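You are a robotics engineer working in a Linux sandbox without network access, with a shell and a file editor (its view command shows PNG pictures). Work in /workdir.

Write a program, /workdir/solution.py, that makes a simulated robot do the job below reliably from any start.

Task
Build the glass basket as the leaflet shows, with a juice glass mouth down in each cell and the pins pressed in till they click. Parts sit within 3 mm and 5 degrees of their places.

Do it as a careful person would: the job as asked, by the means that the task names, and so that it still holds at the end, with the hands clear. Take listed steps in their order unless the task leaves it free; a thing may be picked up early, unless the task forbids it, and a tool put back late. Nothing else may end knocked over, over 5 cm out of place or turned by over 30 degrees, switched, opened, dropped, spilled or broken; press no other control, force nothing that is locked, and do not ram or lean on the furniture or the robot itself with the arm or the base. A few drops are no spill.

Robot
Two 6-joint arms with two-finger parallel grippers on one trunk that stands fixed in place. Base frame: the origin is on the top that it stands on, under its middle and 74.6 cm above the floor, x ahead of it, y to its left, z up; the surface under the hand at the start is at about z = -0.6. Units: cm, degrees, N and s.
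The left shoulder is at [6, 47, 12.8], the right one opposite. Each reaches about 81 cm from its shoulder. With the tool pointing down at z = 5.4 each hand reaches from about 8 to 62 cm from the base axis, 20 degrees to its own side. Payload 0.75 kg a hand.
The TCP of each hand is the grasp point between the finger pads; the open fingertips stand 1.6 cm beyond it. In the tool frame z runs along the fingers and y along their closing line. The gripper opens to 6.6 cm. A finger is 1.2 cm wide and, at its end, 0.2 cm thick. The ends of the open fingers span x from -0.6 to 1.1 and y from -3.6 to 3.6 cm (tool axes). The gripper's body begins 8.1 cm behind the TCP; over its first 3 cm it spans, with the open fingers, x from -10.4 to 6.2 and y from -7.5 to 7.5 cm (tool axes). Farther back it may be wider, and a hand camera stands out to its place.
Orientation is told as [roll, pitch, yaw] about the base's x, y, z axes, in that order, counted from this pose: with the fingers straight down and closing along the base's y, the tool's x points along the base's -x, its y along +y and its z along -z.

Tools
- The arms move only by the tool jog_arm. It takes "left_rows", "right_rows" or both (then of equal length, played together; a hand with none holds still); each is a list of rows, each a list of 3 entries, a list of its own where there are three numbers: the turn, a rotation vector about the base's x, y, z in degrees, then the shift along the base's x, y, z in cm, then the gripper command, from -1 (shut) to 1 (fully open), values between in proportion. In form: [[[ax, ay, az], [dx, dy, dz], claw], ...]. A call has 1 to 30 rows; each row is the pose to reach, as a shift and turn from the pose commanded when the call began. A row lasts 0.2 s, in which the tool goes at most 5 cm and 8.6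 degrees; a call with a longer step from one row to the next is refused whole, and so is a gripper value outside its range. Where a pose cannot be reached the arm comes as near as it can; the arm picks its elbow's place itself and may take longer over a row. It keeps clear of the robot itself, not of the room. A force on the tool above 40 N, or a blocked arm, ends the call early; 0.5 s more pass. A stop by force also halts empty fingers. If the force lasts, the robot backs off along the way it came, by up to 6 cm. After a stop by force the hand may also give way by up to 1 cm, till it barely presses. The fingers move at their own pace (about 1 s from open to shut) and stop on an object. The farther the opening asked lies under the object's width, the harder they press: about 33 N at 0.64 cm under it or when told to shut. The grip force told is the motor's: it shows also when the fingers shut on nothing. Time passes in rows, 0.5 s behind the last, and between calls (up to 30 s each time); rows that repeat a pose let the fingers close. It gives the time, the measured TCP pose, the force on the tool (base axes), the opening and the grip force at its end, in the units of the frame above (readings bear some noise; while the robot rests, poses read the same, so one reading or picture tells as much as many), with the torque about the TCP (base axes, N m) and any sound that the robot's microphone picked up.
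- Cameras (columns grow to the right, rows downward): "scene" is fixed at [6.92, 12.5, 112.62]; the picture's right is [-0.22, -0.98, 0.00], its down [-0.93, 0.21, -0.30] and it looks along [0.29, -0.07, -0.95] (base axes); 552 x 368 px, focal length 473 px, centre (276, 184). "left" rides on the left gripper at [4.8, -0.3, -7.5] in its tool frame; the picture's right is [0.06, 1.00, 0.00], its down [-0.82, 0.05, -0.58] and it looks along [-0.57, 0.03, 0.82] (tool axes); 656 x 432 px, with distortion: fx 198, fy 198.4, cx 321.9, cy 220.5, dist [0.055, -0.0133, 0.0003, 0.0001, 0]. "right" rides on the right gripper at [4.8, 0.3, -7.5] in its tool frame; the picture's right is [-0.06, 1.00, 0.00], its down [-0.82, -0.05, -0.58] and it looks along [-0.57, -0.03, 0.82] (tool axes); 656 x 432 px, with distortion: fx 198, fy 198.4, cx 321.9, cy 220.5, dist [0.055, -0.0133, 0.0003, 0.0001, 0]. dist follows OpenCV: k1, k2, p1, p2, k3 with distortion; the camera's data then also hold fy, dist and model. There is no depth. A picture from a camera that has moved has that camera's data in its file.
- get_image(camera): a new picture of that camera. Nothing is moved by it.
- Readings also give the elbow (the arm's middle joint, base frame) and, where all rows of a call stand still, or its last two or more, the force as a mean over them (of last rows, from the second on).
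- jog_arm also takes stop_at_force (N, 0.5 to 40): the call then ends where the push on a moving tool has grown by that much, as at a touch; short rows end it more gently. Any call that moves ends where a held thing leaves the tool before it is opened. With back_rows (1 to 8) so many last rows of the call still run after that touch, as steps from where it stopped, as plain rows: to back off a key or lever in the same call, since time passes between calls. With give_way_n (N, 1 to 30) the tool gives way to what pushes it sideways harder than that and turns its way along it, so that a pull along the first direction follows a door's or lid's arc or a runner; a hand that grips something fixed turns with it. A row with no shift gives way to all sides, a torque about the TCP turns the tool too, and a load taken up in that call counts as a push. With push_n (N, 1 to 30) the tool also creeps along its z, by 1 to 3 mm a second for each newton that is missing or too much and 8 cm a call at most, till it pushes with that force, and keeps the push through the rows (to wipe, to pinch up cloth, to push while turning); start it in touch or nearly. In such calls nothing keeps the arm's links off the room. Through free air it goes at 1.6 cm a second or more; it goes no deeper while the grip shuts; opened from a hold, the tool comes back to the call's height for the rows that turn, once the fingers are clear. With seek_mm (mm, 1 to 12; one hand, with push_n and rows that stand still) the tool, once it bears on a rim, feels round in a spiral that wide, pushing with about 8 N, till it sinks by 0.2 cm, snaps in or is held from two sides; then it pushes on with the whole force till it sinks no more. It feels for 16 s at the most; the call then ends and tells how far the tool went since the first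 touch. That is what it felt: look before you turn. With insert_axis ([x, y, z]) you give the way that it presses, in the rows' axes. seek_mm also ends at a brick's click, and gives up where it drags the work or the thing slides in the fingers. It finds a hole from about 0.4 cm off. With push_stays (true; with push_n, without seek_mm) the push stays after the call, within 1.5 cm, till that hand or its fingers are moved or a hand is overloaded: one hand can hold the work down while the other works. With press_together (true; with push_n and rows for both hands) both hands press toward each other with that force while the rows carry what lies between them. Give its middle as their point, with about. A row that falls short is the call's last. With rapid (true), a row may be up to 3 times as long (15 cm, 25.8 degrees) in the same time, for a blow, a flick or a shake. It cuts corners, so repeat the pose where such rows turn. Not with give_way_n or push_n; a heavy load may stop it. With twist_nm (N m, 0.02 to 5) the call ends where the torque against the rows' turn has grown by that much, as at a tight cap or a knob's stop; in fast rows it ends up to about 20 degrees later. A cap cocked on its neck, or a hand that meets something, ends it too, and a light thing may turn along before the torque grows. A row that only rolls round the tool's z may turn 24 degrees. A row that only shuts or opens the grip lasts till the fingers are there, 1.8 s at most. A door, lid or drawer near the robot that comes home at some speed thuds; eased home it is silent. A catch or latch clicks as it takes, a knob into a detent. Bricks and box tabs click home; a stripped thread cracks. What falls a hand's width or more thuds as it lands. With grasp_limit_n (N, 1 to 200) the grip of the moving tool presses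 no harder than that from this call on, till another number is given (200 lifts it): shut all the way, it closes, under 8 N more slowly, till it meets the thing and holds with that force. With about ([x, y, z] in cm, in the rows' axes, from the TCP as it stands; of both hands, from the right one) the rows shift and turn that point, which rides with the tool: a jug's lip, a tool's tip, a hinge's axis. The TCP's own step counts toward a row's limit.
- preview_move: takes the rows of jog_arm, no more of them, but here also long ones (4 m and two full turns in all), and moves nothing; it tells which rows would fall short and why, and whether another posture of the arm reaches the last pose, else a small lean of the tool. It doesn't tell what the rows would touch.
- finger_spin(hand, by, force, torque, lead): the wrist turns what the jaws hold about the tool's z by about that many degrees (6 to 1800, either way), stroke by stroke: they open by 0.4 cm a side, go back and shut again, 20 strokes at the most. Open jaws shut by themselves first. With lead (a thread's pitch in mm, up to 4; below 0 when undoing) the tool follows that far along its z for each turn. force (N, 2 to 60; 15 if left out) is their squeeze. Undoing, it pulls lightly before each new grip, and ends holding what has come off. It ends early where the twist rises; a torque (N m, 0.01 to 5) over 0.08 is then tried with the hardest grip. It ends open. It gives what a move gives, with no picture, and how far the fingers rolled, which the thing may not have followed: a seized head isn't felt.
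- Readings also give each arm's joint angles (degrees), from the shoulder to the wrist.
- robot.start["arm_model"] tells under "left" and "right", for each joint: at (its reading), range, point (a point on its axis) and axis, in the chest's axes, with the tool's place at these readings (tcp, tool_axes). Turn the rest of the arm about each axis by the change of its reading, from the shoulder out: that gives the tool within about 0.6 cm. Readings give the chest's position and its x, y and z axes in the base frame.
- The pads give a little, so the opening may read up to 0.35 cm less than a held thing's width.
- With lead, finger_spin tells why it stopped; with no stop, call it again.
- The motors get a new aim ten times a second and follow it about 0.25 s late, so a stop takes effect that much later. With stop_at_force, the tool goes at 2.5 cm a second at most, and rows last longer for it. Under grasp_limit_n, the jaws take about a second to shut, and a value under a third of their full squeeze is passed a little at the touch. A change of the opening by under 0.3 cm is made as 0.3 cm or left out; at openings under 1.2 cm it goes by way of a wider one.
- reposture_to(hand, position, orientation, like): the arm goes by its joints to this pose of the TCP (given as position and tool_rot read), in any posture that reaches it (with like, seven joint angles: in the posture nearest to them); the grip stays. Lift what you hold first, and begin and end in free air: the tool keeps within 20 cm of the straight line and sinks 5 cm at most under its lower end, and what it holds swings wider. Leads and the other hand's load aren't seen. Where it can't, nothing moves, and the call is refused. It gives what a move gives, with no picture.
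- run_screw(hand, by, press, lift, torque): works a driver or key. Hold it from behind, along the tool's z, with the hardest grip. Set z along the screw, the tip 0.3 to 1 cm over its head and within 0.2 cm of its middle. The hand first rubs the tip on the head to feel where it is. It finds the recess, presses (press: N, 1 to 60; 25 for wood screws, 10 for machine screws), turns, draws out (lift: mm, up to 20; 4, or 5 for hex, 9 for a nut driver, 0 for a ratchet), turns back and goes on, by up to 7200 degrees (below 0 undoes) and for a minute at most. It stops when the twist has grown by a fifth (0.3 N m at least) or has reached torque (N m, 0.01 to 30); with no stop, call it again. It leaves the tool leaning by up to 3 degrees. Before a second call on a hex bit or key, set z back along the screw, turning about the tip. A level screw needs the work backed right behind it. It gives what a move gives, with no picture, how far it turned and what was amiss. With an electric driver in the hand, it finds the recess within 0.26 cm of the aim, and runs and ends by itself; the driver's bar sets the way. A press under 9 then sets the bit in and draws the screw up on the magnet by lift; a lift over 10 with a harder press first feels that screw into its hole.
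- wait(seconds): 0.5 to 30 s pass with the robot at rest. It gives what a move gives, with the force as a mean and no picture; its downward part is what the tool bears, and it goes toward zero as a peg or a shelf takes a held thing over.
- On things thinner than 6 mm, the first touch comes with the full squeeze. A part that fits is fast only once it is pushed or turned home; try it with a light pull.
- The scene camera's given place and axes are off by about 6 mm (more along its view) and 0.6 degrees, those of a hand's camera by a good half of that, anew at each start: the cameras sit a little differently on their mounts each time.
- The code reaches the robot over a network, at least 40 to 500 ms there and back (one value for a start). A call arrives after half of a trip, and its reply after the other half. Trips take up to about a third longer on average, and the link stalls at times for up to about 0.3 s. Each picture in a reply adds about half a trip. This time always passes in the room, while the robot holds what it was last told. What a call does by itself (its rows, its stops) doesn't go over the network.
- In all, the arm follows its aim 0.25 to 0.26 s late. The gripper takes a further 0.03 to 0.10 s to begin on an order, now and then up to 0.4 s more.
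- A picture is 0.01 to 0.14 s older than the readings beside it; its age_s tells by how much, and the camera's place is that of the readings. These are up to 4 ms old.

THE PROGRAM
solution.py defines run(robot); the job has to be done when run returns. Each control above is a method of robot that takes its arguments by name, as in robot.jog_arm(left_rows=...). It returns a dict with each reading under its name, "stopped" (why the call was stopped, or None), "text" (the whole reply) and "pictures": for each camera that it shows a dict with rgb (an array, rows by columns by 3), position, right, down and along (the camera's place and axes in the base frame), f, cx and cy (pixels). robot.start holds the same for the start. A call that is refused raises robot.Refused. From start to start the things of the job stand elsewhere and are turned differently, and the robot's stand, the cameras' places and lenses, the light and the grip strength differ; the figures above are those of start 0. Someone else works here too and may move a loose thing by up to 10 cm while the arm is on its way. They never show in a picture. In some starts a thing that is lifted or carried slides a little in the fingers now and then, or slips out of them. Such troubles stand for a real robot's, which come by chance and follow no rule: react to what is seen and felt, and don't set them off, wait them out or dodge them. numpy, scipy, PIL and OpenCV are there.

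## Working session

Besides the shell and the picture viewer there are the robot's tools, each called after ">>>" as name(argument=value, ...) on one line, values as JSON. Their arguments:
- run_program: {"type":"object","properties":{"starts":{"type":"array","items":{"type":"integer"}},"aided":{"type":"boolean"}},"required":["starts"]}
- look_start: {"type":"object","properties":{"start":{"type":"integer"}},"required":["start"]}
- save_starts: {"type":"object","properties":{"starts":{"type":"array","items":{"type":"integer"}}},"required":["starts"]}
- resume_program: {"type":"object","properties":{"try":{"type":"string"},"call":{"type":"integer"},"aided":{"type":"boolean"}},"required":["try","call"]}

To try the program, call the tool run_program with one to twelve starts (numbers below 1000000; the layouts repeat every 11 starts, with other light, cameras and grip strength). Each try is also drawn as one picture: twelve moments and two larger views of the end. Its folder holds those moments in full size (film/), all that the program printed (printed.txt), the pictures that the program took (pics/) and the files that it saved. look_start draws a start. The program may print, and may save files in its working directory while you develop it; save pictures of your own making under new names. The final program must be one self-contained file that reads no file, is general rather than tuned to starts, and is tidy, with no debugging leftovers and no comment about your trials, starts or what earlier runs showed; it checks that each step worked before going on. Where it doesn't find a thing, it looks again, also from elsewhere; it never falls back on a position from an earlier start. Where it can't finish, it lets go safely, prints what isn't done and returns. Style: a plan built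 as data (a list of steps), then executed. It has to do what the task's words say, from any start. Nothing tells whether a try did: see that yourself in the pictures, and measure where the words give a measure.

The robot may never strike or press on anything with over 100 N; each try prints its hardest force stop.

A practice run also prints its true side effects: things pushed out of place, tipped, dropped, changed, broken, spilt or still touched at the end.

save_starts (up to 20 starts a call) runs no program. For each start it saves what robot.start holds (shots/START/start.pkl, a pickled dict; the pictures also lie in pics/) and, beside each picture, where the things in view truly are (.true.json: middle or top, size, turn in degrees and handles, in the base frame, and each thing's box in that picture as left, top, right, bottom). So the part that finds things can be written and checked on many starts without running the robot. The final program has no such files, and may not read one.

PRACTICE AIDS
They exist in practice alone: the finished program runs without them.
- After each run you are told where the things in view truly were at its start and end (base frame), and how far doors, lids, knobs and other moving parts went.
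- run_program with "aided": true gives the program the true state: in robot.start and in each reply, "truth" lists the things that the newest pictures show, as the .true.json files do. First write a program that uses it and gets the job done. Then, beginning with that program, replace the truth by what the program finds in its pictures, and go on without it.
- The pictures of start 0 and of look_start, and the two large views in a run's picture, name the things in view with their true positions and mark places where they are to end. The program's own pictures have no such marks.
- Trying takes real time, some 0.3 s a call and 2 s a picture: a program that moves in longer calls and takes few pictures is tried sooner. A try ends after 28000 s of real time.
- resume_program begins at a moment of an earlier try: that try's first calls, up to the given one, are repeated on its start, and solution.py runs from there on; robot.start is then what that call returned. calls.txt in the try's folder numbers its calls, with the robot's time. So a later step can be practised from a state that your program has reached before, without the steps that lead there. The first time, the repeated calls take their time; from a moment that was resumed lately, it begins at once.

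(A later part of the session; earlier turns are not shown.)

```bash
cd /workdir && ls && wc -l src/*.py && ls runs | tail -20
```

```text
bak
dev
pics
runs
shots
solution.py
src
start0
v
   94 src/a_math.py
   87 src/b_shape.py
  163 src/c_parts.py
  213 src/d_vision.py
   72 src/e_belief.py
  198 src/f_arm.py
  193 src/g_scene.py
  122 src/h_moves.py
  118 src/i_steps.py
  128 src/j_hunt.py
  298 src/k_handling.py
   64 src/l_plan.py
 1750 total
013_start8
014_start11
014_start12
014_start13
014_start14
014_start15
014_start17
015_start13
015_start14
015_start16
015_start18
015_start19
015_start20
015_start21
015_start22
016_start13
017_start0
017_start1
017_start3
017_start8
```

```bash
cd /workdir && cat src/a_*.py src/f_*.py
```

```text
import math
from collections import Counter, namedtuple
from contextlib import suppress
from copy import copy
from functools import cache
from itertools import product

import cv2
import numpy as np
from scipy.linalg import block_diag
from scipy.spatial.transform import Rotation


# ---------------------------------------------------------------- geometry

EX, EY, EZ = np.eye(3)
FINGERS_DOWN = np.diag([-1.0, 1.0, -1.0])


def rot(vector):
    return cv2.Rodrigues(np.radians(vector))[0]


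def rotvec(matrix):
    return np.degrees(Rotation.from_matrix(matrix[:3, :3]).as_rotvec())


def pose(place=(0, 0, 0), axes=np.eye(3)):
    result = np.eye(4)
    result[:3, :3], result[:3, 3] = axes[:3, :3], place
    return result


def flat(x, y, z, yaw=0.0):
    return pose((x, y, z), rot(yaw * EZ))


def inv(frame):
    return pose(-frame[:3, 3] @ frame[:3, :3], frame[:3, :3].T)


def apply(frame, points):
    return np.asarray(points, float) @ frame[:3, :3].T + frame[:3, 3]


def norm(vectors):
    return np.linalg.norm(vectors, axis=-1)


def unit(vectors):
    vectors = np.asarray(vectors, float)
    return vectors / np.maximum(norm(vectors), 1e-9)[..., None]


def bearing(vector):
    return math.degrees(math.atan2(vector[1], vector[0]))


def wrap(angle, period=360.0):
    return (angle + period / 2) % period - period / 2


def lean(frame):
    """The angle between a frame's z and the z that it is given in."""
    return math.degrees(math.acos(np.clip(frame[2, 2], -1, 1)))


def gap_to(goal, frame):
    """The shift and the turn (six numbers) that take frame to goal."""
    return np.r_[goal[:3, 3] - frame[:3, 3], rotvec(goal[:3, :3] @ frame[:3, :3].T)]


def moved(frame, step, about=None):
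    """The frame after a shift and a turn about its origin or another point."""
    about = frame[:3, 3] if about is None else about
    turn = rot(step[3:])
    return pose(about + step[:3] - turn @ about, turn) @ frame


def raised(frame, height, up=EZ):
    return pose(height * up) @ frame


def aim(heading, tilt, roll=0.0):
    """Tool axes with the fingers tilted from straight down toward a heading."""
    return rot(heading * EZ) @ rot(-tilt * EY) @ rot(roll * EZ) @ FINGERS_DOWN


def tool_axes(roll_pitch_yaw):
    return Rotation.from_euler("xyz", roll_pitch_yaw, degrees=True).as_matrix() @ FINGERS_DOWN


def pairwise(items):
    return zip(items, items[1:])


# ---------------------------------------------------------------- arms

UPPER_ARM, FOREARM, HAND, ELBOW_BEND = 30.59, 30.0, 20.0, 11.3
LONGEST_REACH, EASY_REACH = 60.2, 58.5
JOINT_PLAY = np.array([0.14, 0.8, 0.42, 0.16, 0.2, 0.15])
JOINT_SAG = np.array([0, 0.5, 0, 0, 0.8, 0])
PLAY_AT_REACH = np.array([0, 0.22, 0, 0, 0, 0])
SAG_AT_REACH = np.array([0, 0.37, 0.25, 0, 0, 0])
JOINT_DOUBT = (1.0, 0.8, 0.8, 1.0, 2.5, 3.5, 0.4, 0.4, 0.4, 0.4)
TOOL_DOUBT = (0.08, 0.08, 0.1, 0.4, 0.4, 0)
WOBBLE = np.array([0.08, 0.08, 0.08, 0.2, 0.2, 0.2])
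MOUNT_DOUBT = (0.25, 0.25, 0.7, 0.35, 0.35, 0.35)
FULL_GAP = 6.6
FINGERTIPS = pose((0.38, 0, 1.6))
JOINT_LOW = {"left": (-170, -18, 29, -155, 15, -170),  # this elbow has a wall behind it
             "right": (-170, -36, 29, -155, 15, -170)}
JOINT_HIGH = np.array([170, 69, 160, 155, 123, 170])
JOINT_EASE = np.array([10, 10, 22, 40, 15, 50])


class Arm:
    """An arm's kinematics, with the errors by which its readings are off."""

    def __init__(self, belief, shoulder, lowest):
        self.belief, self.shoulder, self.lowest, self.part = belief, shoulder, lowest, belief.claim(len(JOINT_DOUBT))
        belief.loosen(self.part, JOINT_DOUBT)

    def links(self, joints):
        """The frames behind the six joints."""
        waist = pose(self.shoulder, rot(joints[0] * EZ))
        upper = waist @ pose(axes=rot((joints[1] + ELBOW_BEND) * EY))
        elbow = upper @ pose(UPPER_ARM * EZ, rot((joints[2] - ELBOW_BEND) * EY))
        fore = elbow @ pose(FOREARM * EZ, rot(joints[3] * EZ))
        wrist = fore @ pose(axes=rot(joints[4] * EY))
        return waist, upper, elbow, fore, wrist, wrist @ pose(HAND * EZ, rot(joints[5] * EZ))

    def forward(self, joints):
        return self.links(joints)[-1]

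    def inverse(self, tool, longest=UPPER_ARM + FOREARM - 0.005):
        wrist = apply(tool, -HAND * EZ) - self.shoulder
        span = np.clip(norm(wrist), 5, longest)
        rise = math.degrees(math.atan2(norm(wrist[:2]), wrist[2]))
        upper, fore = (rise + sign * math.degrees(math.acos((a * a + span * span - b * b) / (2 * a * span)))
                       for sign, a, b in ((-1, UPPER_ARM, FOREARM), (1, FOREARM, UPPER_ARM)))
        rest = (rot(bearing(wrist) * EZ) @ rot(fore * EY)).T @ tool[:3, :3]
        return np.array([bearing(wrist), upper - ELBOW_BEND, fore - upper + ELBOW_BEND,
                         bearing(rest[:, 2]), lean(rest), bearing(rest[2] * (-1, 1, 0))])

    def strain(self, tool):
        """Nothing for an easy posture, up to 1 for each joint near its limit, and much beyond it."""
        joints = self.inverse(tool)
        spare = np.minimum(joints - self.lowest, JOINT_HIGH - joints) / JOINT_EASE
        return (np.maximum(1 - spare, 0) ** 2 + 100 * np.maximum(-spare, 0)).sum()

    def errors(self, reading, point):
        """How a point on the tool moves with each joint's offset, and with its sag under gravity."""
        links = np.array(self.links(self.inverse(reading)))
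        axes, origins = links[range(6), :3, (2, 1, 1, 2, 1, 2)], links[:, :3, 3]
        offsets = np.c_[np.radians(np.cross(axes, point - origins)), axes].T
        loads = np.cross(axes, reading[:3, 3] - origins)[1:5, 2] / (50, 30, HAND, HAND)
        return np.c_[offsets, offsets[:, 1:5] * loads]

    def command(self, joints, sense):
        """The pose to ask for, ahead of these angles by the joints' sag and the play that friction gives them."""
        stretch = (norm((self.links(joints)[4][:3, 3] - self.shoulder)[:2]) - 45) / 15
        return self.forward(joints + sense * (JOINT_PLAY + max(stretch, -0.5) * PLAY_AT_REACH) - stretch * SAG_AT_REACH)

    def corrected(self, reading):
        return moved(reading, self.errors(reading, reading[:3, 3]) @ self.belief.mean[self.part])

    def take(self, reading):
        self.reading, self.joints, self.slopes = reading, self.inverse(reading), self.errors(reading, reading[:3, 3])

    @property
    def pose(self):
        return moved(self.reading, self.slopes @ self.belief.mean[self.part])

    def sensitivity(self, point):
        result = self.belief.sensitivity(point)
        result[:, self.part] = self.errors(self.reading, point)
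        return result


class Trouble(Exception):
    """A step did not go as it should."""


class Hand(Body):
    """A gripper and its camera. Its poses are true ones, not the arm's readings."""

    def __init__(self, robot, belief, views, side):
        start, picture = robot.start, robot.start["pictures"][side]
        self.robot, self.views, self.side = robot, views, side
        self.arm = Arm(belief, np.add(start["chest position"], start["arm_model"][side]["point"][1]), JOINT_LOW[side])
        self.arm.take(self.reading_in(start))
        self.wobble = Body(belief, self.arm, np.eye(4), WOBBLE)
        super().__init__(belief, self.wobble, np.eye(4), TOOL_DOUBT)
        mount = pose(picture["position"], np.array([picture[key] for key in ("right", "down", "along")]).T)
        self.camera = Body(belief, self, inv(self.arm.reading) @ mount, MOUNT_DOUBT)
        self.gap, self.opening = start[side + "_finger_gap"], FULL_GAP
        self.aimed, self.sense, self.bias = self.arm.joints, np.zeros(6), -JOINT_SAG
        self.load, self.way_out = None, None
        unsagged = tool_axes(5 * np.round(np.divide(start[side + "_tool_rot"], 5)))
        self.command = pose(apply(self.arm.reading, -HAND * EZ), unsagged) @ pose(HAND * EZ)

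    def reading_in(self, reply):
        return pose(reply[self.side + "_position"], tool_axes(reply[self.side + "_tool_rot"]))

    def take(self, reply):
        reading = self.reading_in(reply)
        keep = math.exp(-norm(gap_to(reading, self.arm.reading) / (20, 20, 20, 50, 50, 50)))
        self.belief.loosen(self.wobble.part, WOBBLE * math.sqrt(1 - keep ** 2), keep)
        self.arm.take(reading)
        self.gap = reply[self.side + "_finger_gap"]
        self.views.clear()

    def look(self):
        if self.side not in self.views:
            self.views[self.side] = View(self.robot.get_image(camera=self.side)["pictures"][self.side], self)
        return self.views[self.side]

    def joints_for(self, goal):
        reading = goal
        for _ in range(3):
            reading = goal @ inv(self.wobble.local @ self.local) @ inv(self.arm.corrected(reading)) @ reading
        return self.arm.inverse(reading, LONGEST_REACH)

    def solid(self, tool, gap):
        """The gripper at a pose, with the forearm behind it."""
        return Shape().add(gripper_shape(round(gap, 1)), tool).add(FOREARM_SHAPE, self.arm.links(self.arm.inverse(tool))[3])

    def send(self, commands):
        """Play the commanded poses as rows."""
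        for first in range(0, len(commands), 30):
            batch, claw = commands[first:first + 30], float(2 * self.opening / FULL_GAP - 1)
            ways = np.round([gap_to(command, self.command) for command in batch], 4).tolist()
            try:
                reply = self.robot.jog_arm(**{self.side + "_rows": [[way[3:], way[:3], claw] for way in ways]})
            except self.robot.Refused as refusal:
                raise Trouble(str(refusal)) from refusal
            self.take(reply)
            hitch = reply["stopped"] or next((key for key in reply if "out of reach" in key), None)
            self.command = self.arm.reading if hitch else batch[-1]
            if hitch:
                raise Trouble(hitch)
        return reply

    def play(self, path, free=True):
        """Run through joint angles. In free air, most of what the arm ends off is made up for from then on."""
        commands, last = [self.command], self.arm.joints if free else self.aimed
        for joints in path:
            step, last = joints - last, joints
            self.sense = self.sense + np.minimum(np.abs(step) / 0.15, 1) ** 2 * (np.sign(step) - self.sense)
            start, way = commands[-1], gap_to(self.arm.command(joints + self.bias, self.sense), commands[-1])
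            count = math.ceil(max(norm(way[:3]) / 4.9, norm(way[3:]) / 8.4, 1e-3))
            commands += [moved(start, way * (k + 1) / count) for k in range(count)]
        reply = self.send(commands[1:])
        self.aimed, self.bias = last, np.clip(self.bias + 0.7 * free * (last - self.arm.joints), -4, 4)
        return reply

    def swing(self, corners):
        """Go from one set of joint angles to the next, easing in and out."""
        path = []
        for start, end in pairwise([self.arm.joints] + corners):
            way = gap_to(self.arm.forward(end), self.arm.forward(start))
            count = 1 + math.ceil(max(norm(way[:3]) / 2.8, norm(way[3:]) / 5.2))
            path += [start + (end - start) * (1 - math.cos(math.pi * (k + 1) / count)) / 2 for k in range(count)]
        self.play(path + path[-1:])

    def slide(self, goal, pace=0.8, free=True):
        """Go in a straight line, by pace cm a row."""
        start, way = self.pose, gap_to(goal, self.pose)
        count = math.ceil(max(norm(way[:3]) / pace, norm(way[3:]) / 4, 1))
        path = [self.joints_for(moved(start, way * (k + 1) / count)) for k in range(count)]
        return self.play(path + path[-1:], free)

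    def trim(self, goal, within=0.12, point=FINGERTIPS):
        """Bring a point of the tool over its goal; its height matters less."""
        for _ in range(4):
            if norm(gap_to(goal @ point, self.pose @ point) / (1, 1, 2.5, 10, 10, 10)) < within:
                break
            self.slide(goal)

    def rise(self, height):
        """Go straight up; where the load holds the soft arm back, pull on till it has come free."""
        goal = raised(self.pose, height)
        for extra in (0, 1.5, 2.5, 3.5):
            self.slide(raised(goal, extra), free=False)
            if self.pose[2, 3] > goal[2, 3] + (0.6 if extra else -0.5):
                break
        self.way_out = None

    def grip(self, opening):
        self.opening = np.clip(opening, 0, FULL_GAP)
        self.send([self.command] * 3)
```

```bash
cd /workdir && cat src/g_*.py src/h_*.py
```

```text
# ---------------------------------------------------------------- the things on the table

Kind = namedtuple("Kind", "name shape height turns grips makeshifts", defaults=((0,), (), ()))
Grip = namedtuple("Grip", "tool width spare cost skew makeshift", defaults=(0, False))
ROUND, EITHER_WAY = tuple(range(0, 360, 15)), (0, 180)
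SEATED = (0.05, 0.05, 0.02, 0.5, 0.5, 0.5)
NUDGED = (0.25, 0.25, 0.01, 0.02, 0.02, 0.8)
ANYWHERE = (5, 5, 0.03, 0.05, 0.05, 15)
STANDING = (0.5, 0.5, 0.25, 0.3, 0.3, 0.01)
UPRIGHT = (0.25, 0.3, 0.12, 0.3, 0.3, 0.01)
SLIPPED = (0.25, 0.03, 0.25, 1.2, 3, 0.7)
OFFERED = (0.6, 0.6, 0.6, 2, 2, 2)


def pinch(point, heading, tilt, beyond=0.0):
    """The tool's pose with a point between the fingers and their tips so far beyond it."""
    return pose(point, aim(heading, tilt)) @ inv(FINGERTIPS) @ pose(beyond * EZ)


def overturned(height):
    return pose(-height * EZ, rot(180 * EX))


def divider_grips(offsets):
    return [Grip(pinch((0, -offset, -2.6 + 0.07 * (offset + abs(skew))), 90, tilt), DIVIDER_THICKNESS, 1.2,
                 (offset / 7) ** 2 + ((tilt - 20) / 35) ** 2 + (skew / 6) ** 2, skew)
            for offset, tilt, skew in product(offsets, (10, 20, 30, 38, 46, 54), range(-12, 13, 3))]


def makeshifts(sites, width, beyond):
    """Grips from either side of a part that lies, across the y of each site. They only serve to hand it over."""
    return [Grip(site @ pinch(0 * EZ, heading, side * (90 + slant), beyond - 0.005 * abs(slant)), width, 2,
                 2 + (slant / 25) ** 2, makeshift=True)
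            for site, heading, side, slant in product(sites, (0, 180), (1, -1), range(-45, 46, 15))]


GLASS_GRIPS = [Grip(pinch(-1.6 * EZ, 0, tilt, 0.9), 2 * GLASS_BASE + 0.2, 2, ((tilt - 15) / 35) ** 2)
               for tilt in (0, 10, 20, 28, 35, 42)]
FRAME_GRIPS = [Grip(pinch((0, INNER[1] + WALL / 2, -2.6), heading, tilt), WALL, 1.6, ((tilt - 10) / 35) ** 2)
               for heading, tilt in product((0, 180), (-15, 0, 10, 20, 35))]
PIN_GRIPS = [Grip(pinch(-PIN_HEAD / 2 * EZ, 0, tilt, 0.8), 2 * HEAD_RADIUS, 1.5, ((tilt - 25) / 35) ** 2)
             for tilt in (15, 25, 35, 45, 53, 60, 67)]
PRESS_GRIPS = [Grip(pinch(0 * EZ, 0, tilt, -0.008 * tilt), 0, 0, (tilt / 15) ** 2) for tilt in (0, 8, 16, 24)]
TAG_GRIPS = [Grip(pinch(-1.1 * EZ, 0, tilt, 0.8), 2 * TAG_HALF, 1.6, ((tilt - 15) / 35) ** 2)
             for tilt in (5, 15, 25, 35)]
BY_MOUTH = [Grip(overturned(GLASS_HEIGHT) @ pinch(-1.2 * EZ, 0, tilt, 1.2), 2 * GLASS_MOUTH, 2, (tilt / 20) ** 2, makeshift=True)
            for tilt in (-10, 0, 10, 20)]
BY_WAIST = makeshifts([pose(-6 * EZ)], GLASS_BASE + GLASS_MOUTH + 0.15, 0.9)
BY_EDGES = makeshifts([pose((0, y, -DIVIDER_HEIGHT / 2), rot(90 * EX)) for y in (-6, -1.8, 1.8, 6)], DIVIDER_HEIGHT, 0.2)
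BY_SHAFT = makeshifts([pose(-3.8 * EZ)], 2 * SHAFT_RADIUS, 0.55)
BY_FOOT = makeshifts([pose(-4 * EZ)], 2 * TAG_HALF, 0.3)

BASKET = Kind("basket", basket_shape(), BASKET_HEIGHT)
RACK = Kind("rack", rack_shape(), 0)
LEAFLET = Kind("leaflet", leaflet_shape(), 0)
FRAME = Kind("frame", frame_shape(), FRAME_HEIGHT + TAB_LENGTH, EITHER_WAY, FRAME_GRIPS)
LONG_DIVIDER = Kind("long divider", divider_shape("blue", INNER[1] - 0.1, GROOVE[1]), DIVIDER_HEIGHT,
                    EITHER_WAY, divider_grips((0, 1.2, 5.6)), BY_EDGES)
SHORT_DIVIDER = Kind("short divider", Shape().add(divider_shape("yellow", INNER[0] - 0.1, GROOVE[0]), overturned(DIVIDER_HEIGHT)),
                     DIVIDER_HEIGHT, EITHER_WAY, divider_grips((-0.6, 1.2, 4.7, 7.0)), BY_EDGES)
GLASS = Kind("glass", glass_shape(), GLASS_HEIGHT, ROUND, GLASS_GRIPS, BY_MOUTH + BY_WAIST)
PIN = Kind("pin", pin_shape(), PIN_HEIGHT, ROUND, PIN_GRIPS, BY_SHAFT)
TAG = Kind("tag", slab_shape("orange", TAG_HALF, TAG_HEIGHT, TAG_THICKNESS, 0.3), TAG_HEIGHT, (0,), TAG_GRIPS, BY_FOOT)
HELD_EDGE_ON = (LONG_DIVIDER.name, SHORT_DIVIDER.name, FRAME.name)
LANDMARKS = (BASKET.name, RACK.name, FRAME.name)

WHEREABOUTS = ((FRAME, 33, 35), (LEAFLET, 52, 36), (BASKET, 32, 2), (RACK, 50, 2))  # where the search for each begins
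IN_RACK = ([(kind, pose((k * RACK_PITCH, 0, RACK_FLOOR + DIVIDER_HEIGHT)))
            for k, kind in enumerate((LONG_DIVIDER, LONG_DIVIDER, SHORT_DIVIDER, SHORT_DIVIDER))]
           + [(PIN, pose(PIN_BLOCK + (a * PIN_PITCH / 2, b * PIN_PITCH / 2, PIN_PROUD)))
              for a, b in product((-1, 1), repeat=2)]
           + [(TAG, pose(TAG_STAND + TAG_HEIGHT * EZ))])


def clearance(points, blocks):
    """The least distance from the points to the blocks; below zero inside one."""
    halves = 1 / norm(blocks[:, :3, :3])
    middle = points.mean(0)
    near = ((np.abs(blocks[:, :3, :3] @ middle + blocks[:, :3, 3]) - 1) * halves).max(1) < norm(points - middle).max() + 3
    blocks, halves = blocks[near], halves[near]
    inside = (points @ blocks[:, :3, :3].reshape(-1, 3).T).reshape(len(points), len(blocks), 3) + blocks[:, :3, 3]
    beyond = (np.abs(inside) - 1) * halves
    return np.maximum(np.maximum(beyond[..., 0], beyond[..., 1]), beyond[..., 2]).min(initial=3)


class Thing(Body):
    def __init__(self, belief, kind, base, local, spread):
        super().__init__(belief, base, local, spread)
        self.kind, self.built_by, self.home, self.lost, self.makeshift = kind, None, None, None, False

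    @property
    def root(self):
        return self.base.root if isinstance(self.base, Thing) else self

    @property
    def foot(self):
        return self.pose @ pose(-self.kind.height * EZ)


class Scene:
    """The hands and all the things found so far."""

    def __init__(self, robot):
        self.belief, self.things, self.done, views = Belief(), [], set(), {}
        self.left, self.right = self.hands = [Hand(robot, self.belief, views, side) for side in ("left", "right")]
        self.table = Body(self.belief, self.belief, pose(-0.6 * EZ), (0, 0, 1, 0.1, 0.1, 0))
        for kind, x, y in WHEREABOUTS:
            self.add(kind, self.table, flat(x, y, kind.height), ANYWHERE)
        for kind, local in IN_RACK:
            self.add(kind, self.the(RACK), local, SEATED)

    def other(self, hand):
        return self.left if hand is self.right else self.right

    def all(self, kind):
        return [thing for thing in self.things if thing.kind is kind]

    def loose(self, kind):
        return [thing for thing in self.all(kind) if not thing.built_by]

    def the(self, kind):
        return self.all(kind)[0]

    def add(self, kind, base, local, spread):
        self.things.append(Thing(self.belief, kind, base, local, spread))
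        return self.things[-1]

    def surroundings(self, hand, *left_out):
        """The blocks of all that a hand can hit, or that can hide something from it."""
        shape = Shape()
        if hand:
            other = self.other(hand)
            shape.add(other.solid(other.pose, other.gap), edges=False)
        shape.block((-8, -6, 0), (6.5, 6, 15))
        shape.block((-50, -90, -20), (90, 90, self.table.pose[2, 3] - 0.1))
        for thing in self.things:
            if thing not in left_out:
                shape.add(thing.kind.shape, thing.pose, edges=False)
        return shape

    def model(self, hand, thing, frame=None):
        """A thing's shape with what stands in it, amid its surroundings."""
        riders = [part for part in self.things if part.root is thing and part is not thing]
        shape = Shape().add(thing.kind.shape)
        for part in riders:
            shape.add(part.kind.shape, inv(thing.pose) @ part.pose, edges=thing.kind is RACK)
        return shape.add(self.surroundings(hand, thing, *riders), inv(thing.pose if frame is None else frame), edges=False)

    def sensitivity(self, hand, thing):
        point = thing.pose[:3, 3]
        result = thing.sensitivity(point) - hand.camera.sensitivity(point)
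        if thing.kind.name not in LANDMARKS or thing.base is not self.table:
            result[:, :thing.part.start] = result[:, thing.part.stop:] = 0
        return result

    def sight(self, hand, thing, least=FAIR):
        """Refine a thing's pose from a hand's picture. Tells whether it is there."""
        view, sensitivity = hand.look(), self.sensitivity(hand, thing)
        best = view.locate(self.model(hand, thing), thing.pose, self.belief.doubt(sensitivity))
        if best.score < least or best.count < (80 if thing.kind.name in LANDMARKS else 20):
            return False
        self.belief.learn(sensitivity, best)
        return True

    def seek(self, hand, thing, least):
        """Search a hand's picture for a big thing on the table. Only a sure match counts as its having moved."""
        view, before, shape = hand.look(), thing.pose, self.model(hand, thing)
        doubt = self.belief.doubt(self.sensitivity(hand, thing)) + np.diag(ANYWHERE) ** 2
        guesses = view.search(shape, [moved(before, np.r_[0, 0, 0, yaw * EZ]) for yaw in range(-32, 33, 4)], 12, 10)
        fits = [(view.fit(self.model(hand, thing, guess), guess, doubt, np.zeros(6), WIDE_REACHES), guess) for guess in guesses]
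        score, best, guess = max(((fit.score * (fit.count > min(150, len(shape.points) / 4)), fit, guess) for fit, guess in fits),
                                 key=lambda entry: entry[0])
        if view.fit(shape, before, doubt, np.zeros(6), CLOSE_REACHES).score > score - 0.08 and self.sight(hand, thing, least):
            return True
        if score < SURE:
            return False
        thing.put(thing.base, guess, ANYWHERE)
        self.belief.learn(self.sensitivity(hand, thing), best)
        return True

    def calibrate(self, hand):
        """Find how the camera sits on its mount, from the fingertips in its picture."""
        view, tool, shape = hand.look(), hand.pose, fingertips_shape(hand.gap)
        view.clear[:] = 1
        sensitivity = hand.sensitivity(tool[:3, 3]) - hand.camera.sensitivity(tool[:3, 3])
        best = max((view.fit(shape, tool, self.belief.doubt(sensitivity), np.r_[depth * hand.camera.pose[:3, 2], 0, 0, 0],
                             (16,) + WIDE_REACHES) for depth in (-1.4, -0.7, 0, 0.7, 1.4)), key=lambda fit: fit.score)
        hand.views.clear()
        if best.score > 0.65:
            self.belief.learn(sensitivity, best)
        return best.score > 0.65


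# ---------------------------------------------------------------- getting about

Way = namedtuple("Way", "cost hand part grip tool", defaults=(None,) * 4)
IMPOSSIBLE = 60
LOOKOUTS = {"left": ((12, 17, 22), -97), "right": ((-17, -16, 24), 72)}


def room(hand, tool, gap, blocks, loaded=False):
    points = hand.solid(tool, gap).points
    if loaded and hand.load:
        shape = hand.load.kind.shape
        own = shape.points[~np.isin(shape.kinds, REPEATING)]
        points = np.vstack([points, apply(tool @ hand.load.local, own[::1 + len(own) // 150])])
    return clearance(points, blocks)


def travel(scene, hand, goal):
    """Take a hand and its load to a pose, rising as far as it takes to pass over things."""
    arm, blocks = hand.arm, scene.surroundings(hand, hand.load).blocks
    ends = [arm.inverse(hand.pose), arm.inverse(goal)]

    def risk(start, end):
        way = gap_to(arm.forward(end), arm.forward(start))
        length = norm(way[:3]) + norm(way[3:]) / 6
        path = np.linspace(start, end, 2 + int(length / 2))
        rooms = np.array([room(hand, arm.forward(joints), hand.gap, blocks, True) for joints in path])
        return length * (0.05 + np.mean(np.maximum(2 - rooms, 0) ** 3) + 0.05 * arm.strain(arm.forward(end)))

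    lifts = [[arm.inverse(raised(tool, height), EASY_REACH) if height else end for height in (0, 4, 8, 13)]
             for tool, end in zip((hand.pose, goal), ends)]
    risks = [[risk(end, lift) for lift in own] for own, end in zip(lifts, ends)]
    first, last = min(product(range(4), repeat=2), key=lambda pair: risks[0][pair[0]] + risks[1][pair[1]]
                      + risk(lifts[0][pair[0]], lifts[1][pair[1]]))
    corners = [arm.forward(own[k]) for own, k in zip(lifts, (first, last)) if k]
    hand.swing([hand.joints_for(tool) for tool in corners + [goal]])


def look_at(scene, hand, point, distance, tilt, turned=0):
    """Take a hand to where it sees a point free of its fingers, about as asked."""
    heading = 0.75 * bearing(point - hand.arm.shoulder) + turned
    blocks = scene.surroundings(hand, hand.load).blocks
    sight_line = pose(apply(hand.camera.local, 0 * EZ) + distance * unit((-0.1, 0, 1)))

    def option(turn, lift):
        tool = pose(point, aim(heading + turn, tilt + lift)) @ inv(sight_line)
        crowding = max(0, 3 - room(hand, tool, hand.gap, blocks, True))
        return (turn / 60) ** 2 + (lift / 20) ** 2 + hand.arm.strain(tool) + 5 * crowding, tool

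    options = [option(*pair) for pair in product(range(-60, 61, 15), range(-24, 33, 8))]
    take_up(scene, hand, min(options, key=lambda entry: entry[0])[1])


def take_up(scene, hand, goal):
    """Go to about a pose, to look from there."""
    if norm(gap_to(goal, hand.pose) / (2.5, 2.5, 2.5, 8, 8, 8)) > 1:
        travel(scene, hand, goal)
    if hand.load is None and hand.opening < FULL_GAP:
        hand.grip(FULL_GAP)


def stand_by(scene, hand):
    """Park a hand on its own side, where it sees the basket across a corner."""
    offset, heading = LOOKOUTS[hand.side]
    place = np.clip(scene.the(BASKET).pose[:3, 3] + offset, (13, -25, 0), (47, 32, 40))
    take_up(scene, hand, pose(place, aim(heading, 37)))


def best_turn(hand, kind, frame, grip, gap, rise, blocks):
    """The cost and the tool's pose for the easiest of a part's like-looking turns."""
    options = []
    for yaw in kind.turns:
        tool = frame @ flat(0, 0, 0, yaw) @ grip
        options.append((sum(hand.arm.strain(raised(tool, height)) for height in (0, rise)) / 2, tool))
    best = (math.inf, None)
    for cost, tool in sorted(options, key=lambda entry: entry[0]):
        if cost < min(best[0], 12):
            cost += (hand.arm.inverse(tool)[5] / 200) ** 2 + 15 * max(0, 0.6 - room(hand, tool, gap, blocks)) ** 2
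            best = min(best, (cost, tool), key=lambda entry: entry[0])
    return best


def skewed(grip):
    """The tool's pose for picking: it may lean across a plate, which comes in line as it lifts."""
    return moved(grip.tool, np.r_[0, 0, 0, grip.skew * EY], apply(grip.tool, 0.9 * EZ))


def placings(scene, hand, part, grips, frame, rise):
    """The grips, each with what it costs to bring the part down to a pose by it."""
    blocks = scene.surroundings(None, part).blocks
    unwatched = 4 * (part.kind is LONG_DIVIDER and hand is scene.right)  # the left lookout sees it edge on
    return [grip._replace(cost=grip.cost + unwatched + best_turn(hand, part.kind, frame, grip.tool, grip.width + 0.7, rise, blocks)[0])
            for grip in grips]


def picking(hand, part, grips, frame, blocks):
    """The easiest way for a hand to take a part at a pose."""
    best = Way(IMPOSSIBLE)
    for grip in sorted(grips, key=lambda grip: grip.cost):
        if grip.cost < best.cost:
            cost, tool = best_turn(hand, part.kind, frame, skewed(grip), min(FULL_GAP, grip.width + grip.spare), 3.4, blocks)
            cost += grip.cost + 4 * bool(part.built_by)
            if cost < best.cost:
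                best = Way(cost, hand, part, grip, inv(frame) @ tool)
    return best


def choose(scene, parts, grips, frame, rise):
    """The easiest way to bring one of the parts to a pose: which part, by which hand and grip.

    A part that is built in already comes last; it serves where no hand reaches both the rack and the pose.
    """
    ways = []
    for hand in scene.hands:
        direct = placings(scene, hand, parts[0], grips, frame, rise)
        ways += [picking(hand, part, direct + list(part.kind.makeshifts) * (lean(part.pose) > 30), part.pose,
                         scene.surroundings(None, part).blocks) for part in parts]
    best = min(ways, key=lambda way: way.cost)
    if best.hand is None:
        raise Trouble(f"no hand can bring a {parts[0].kind.name} to its place")
    return best
```

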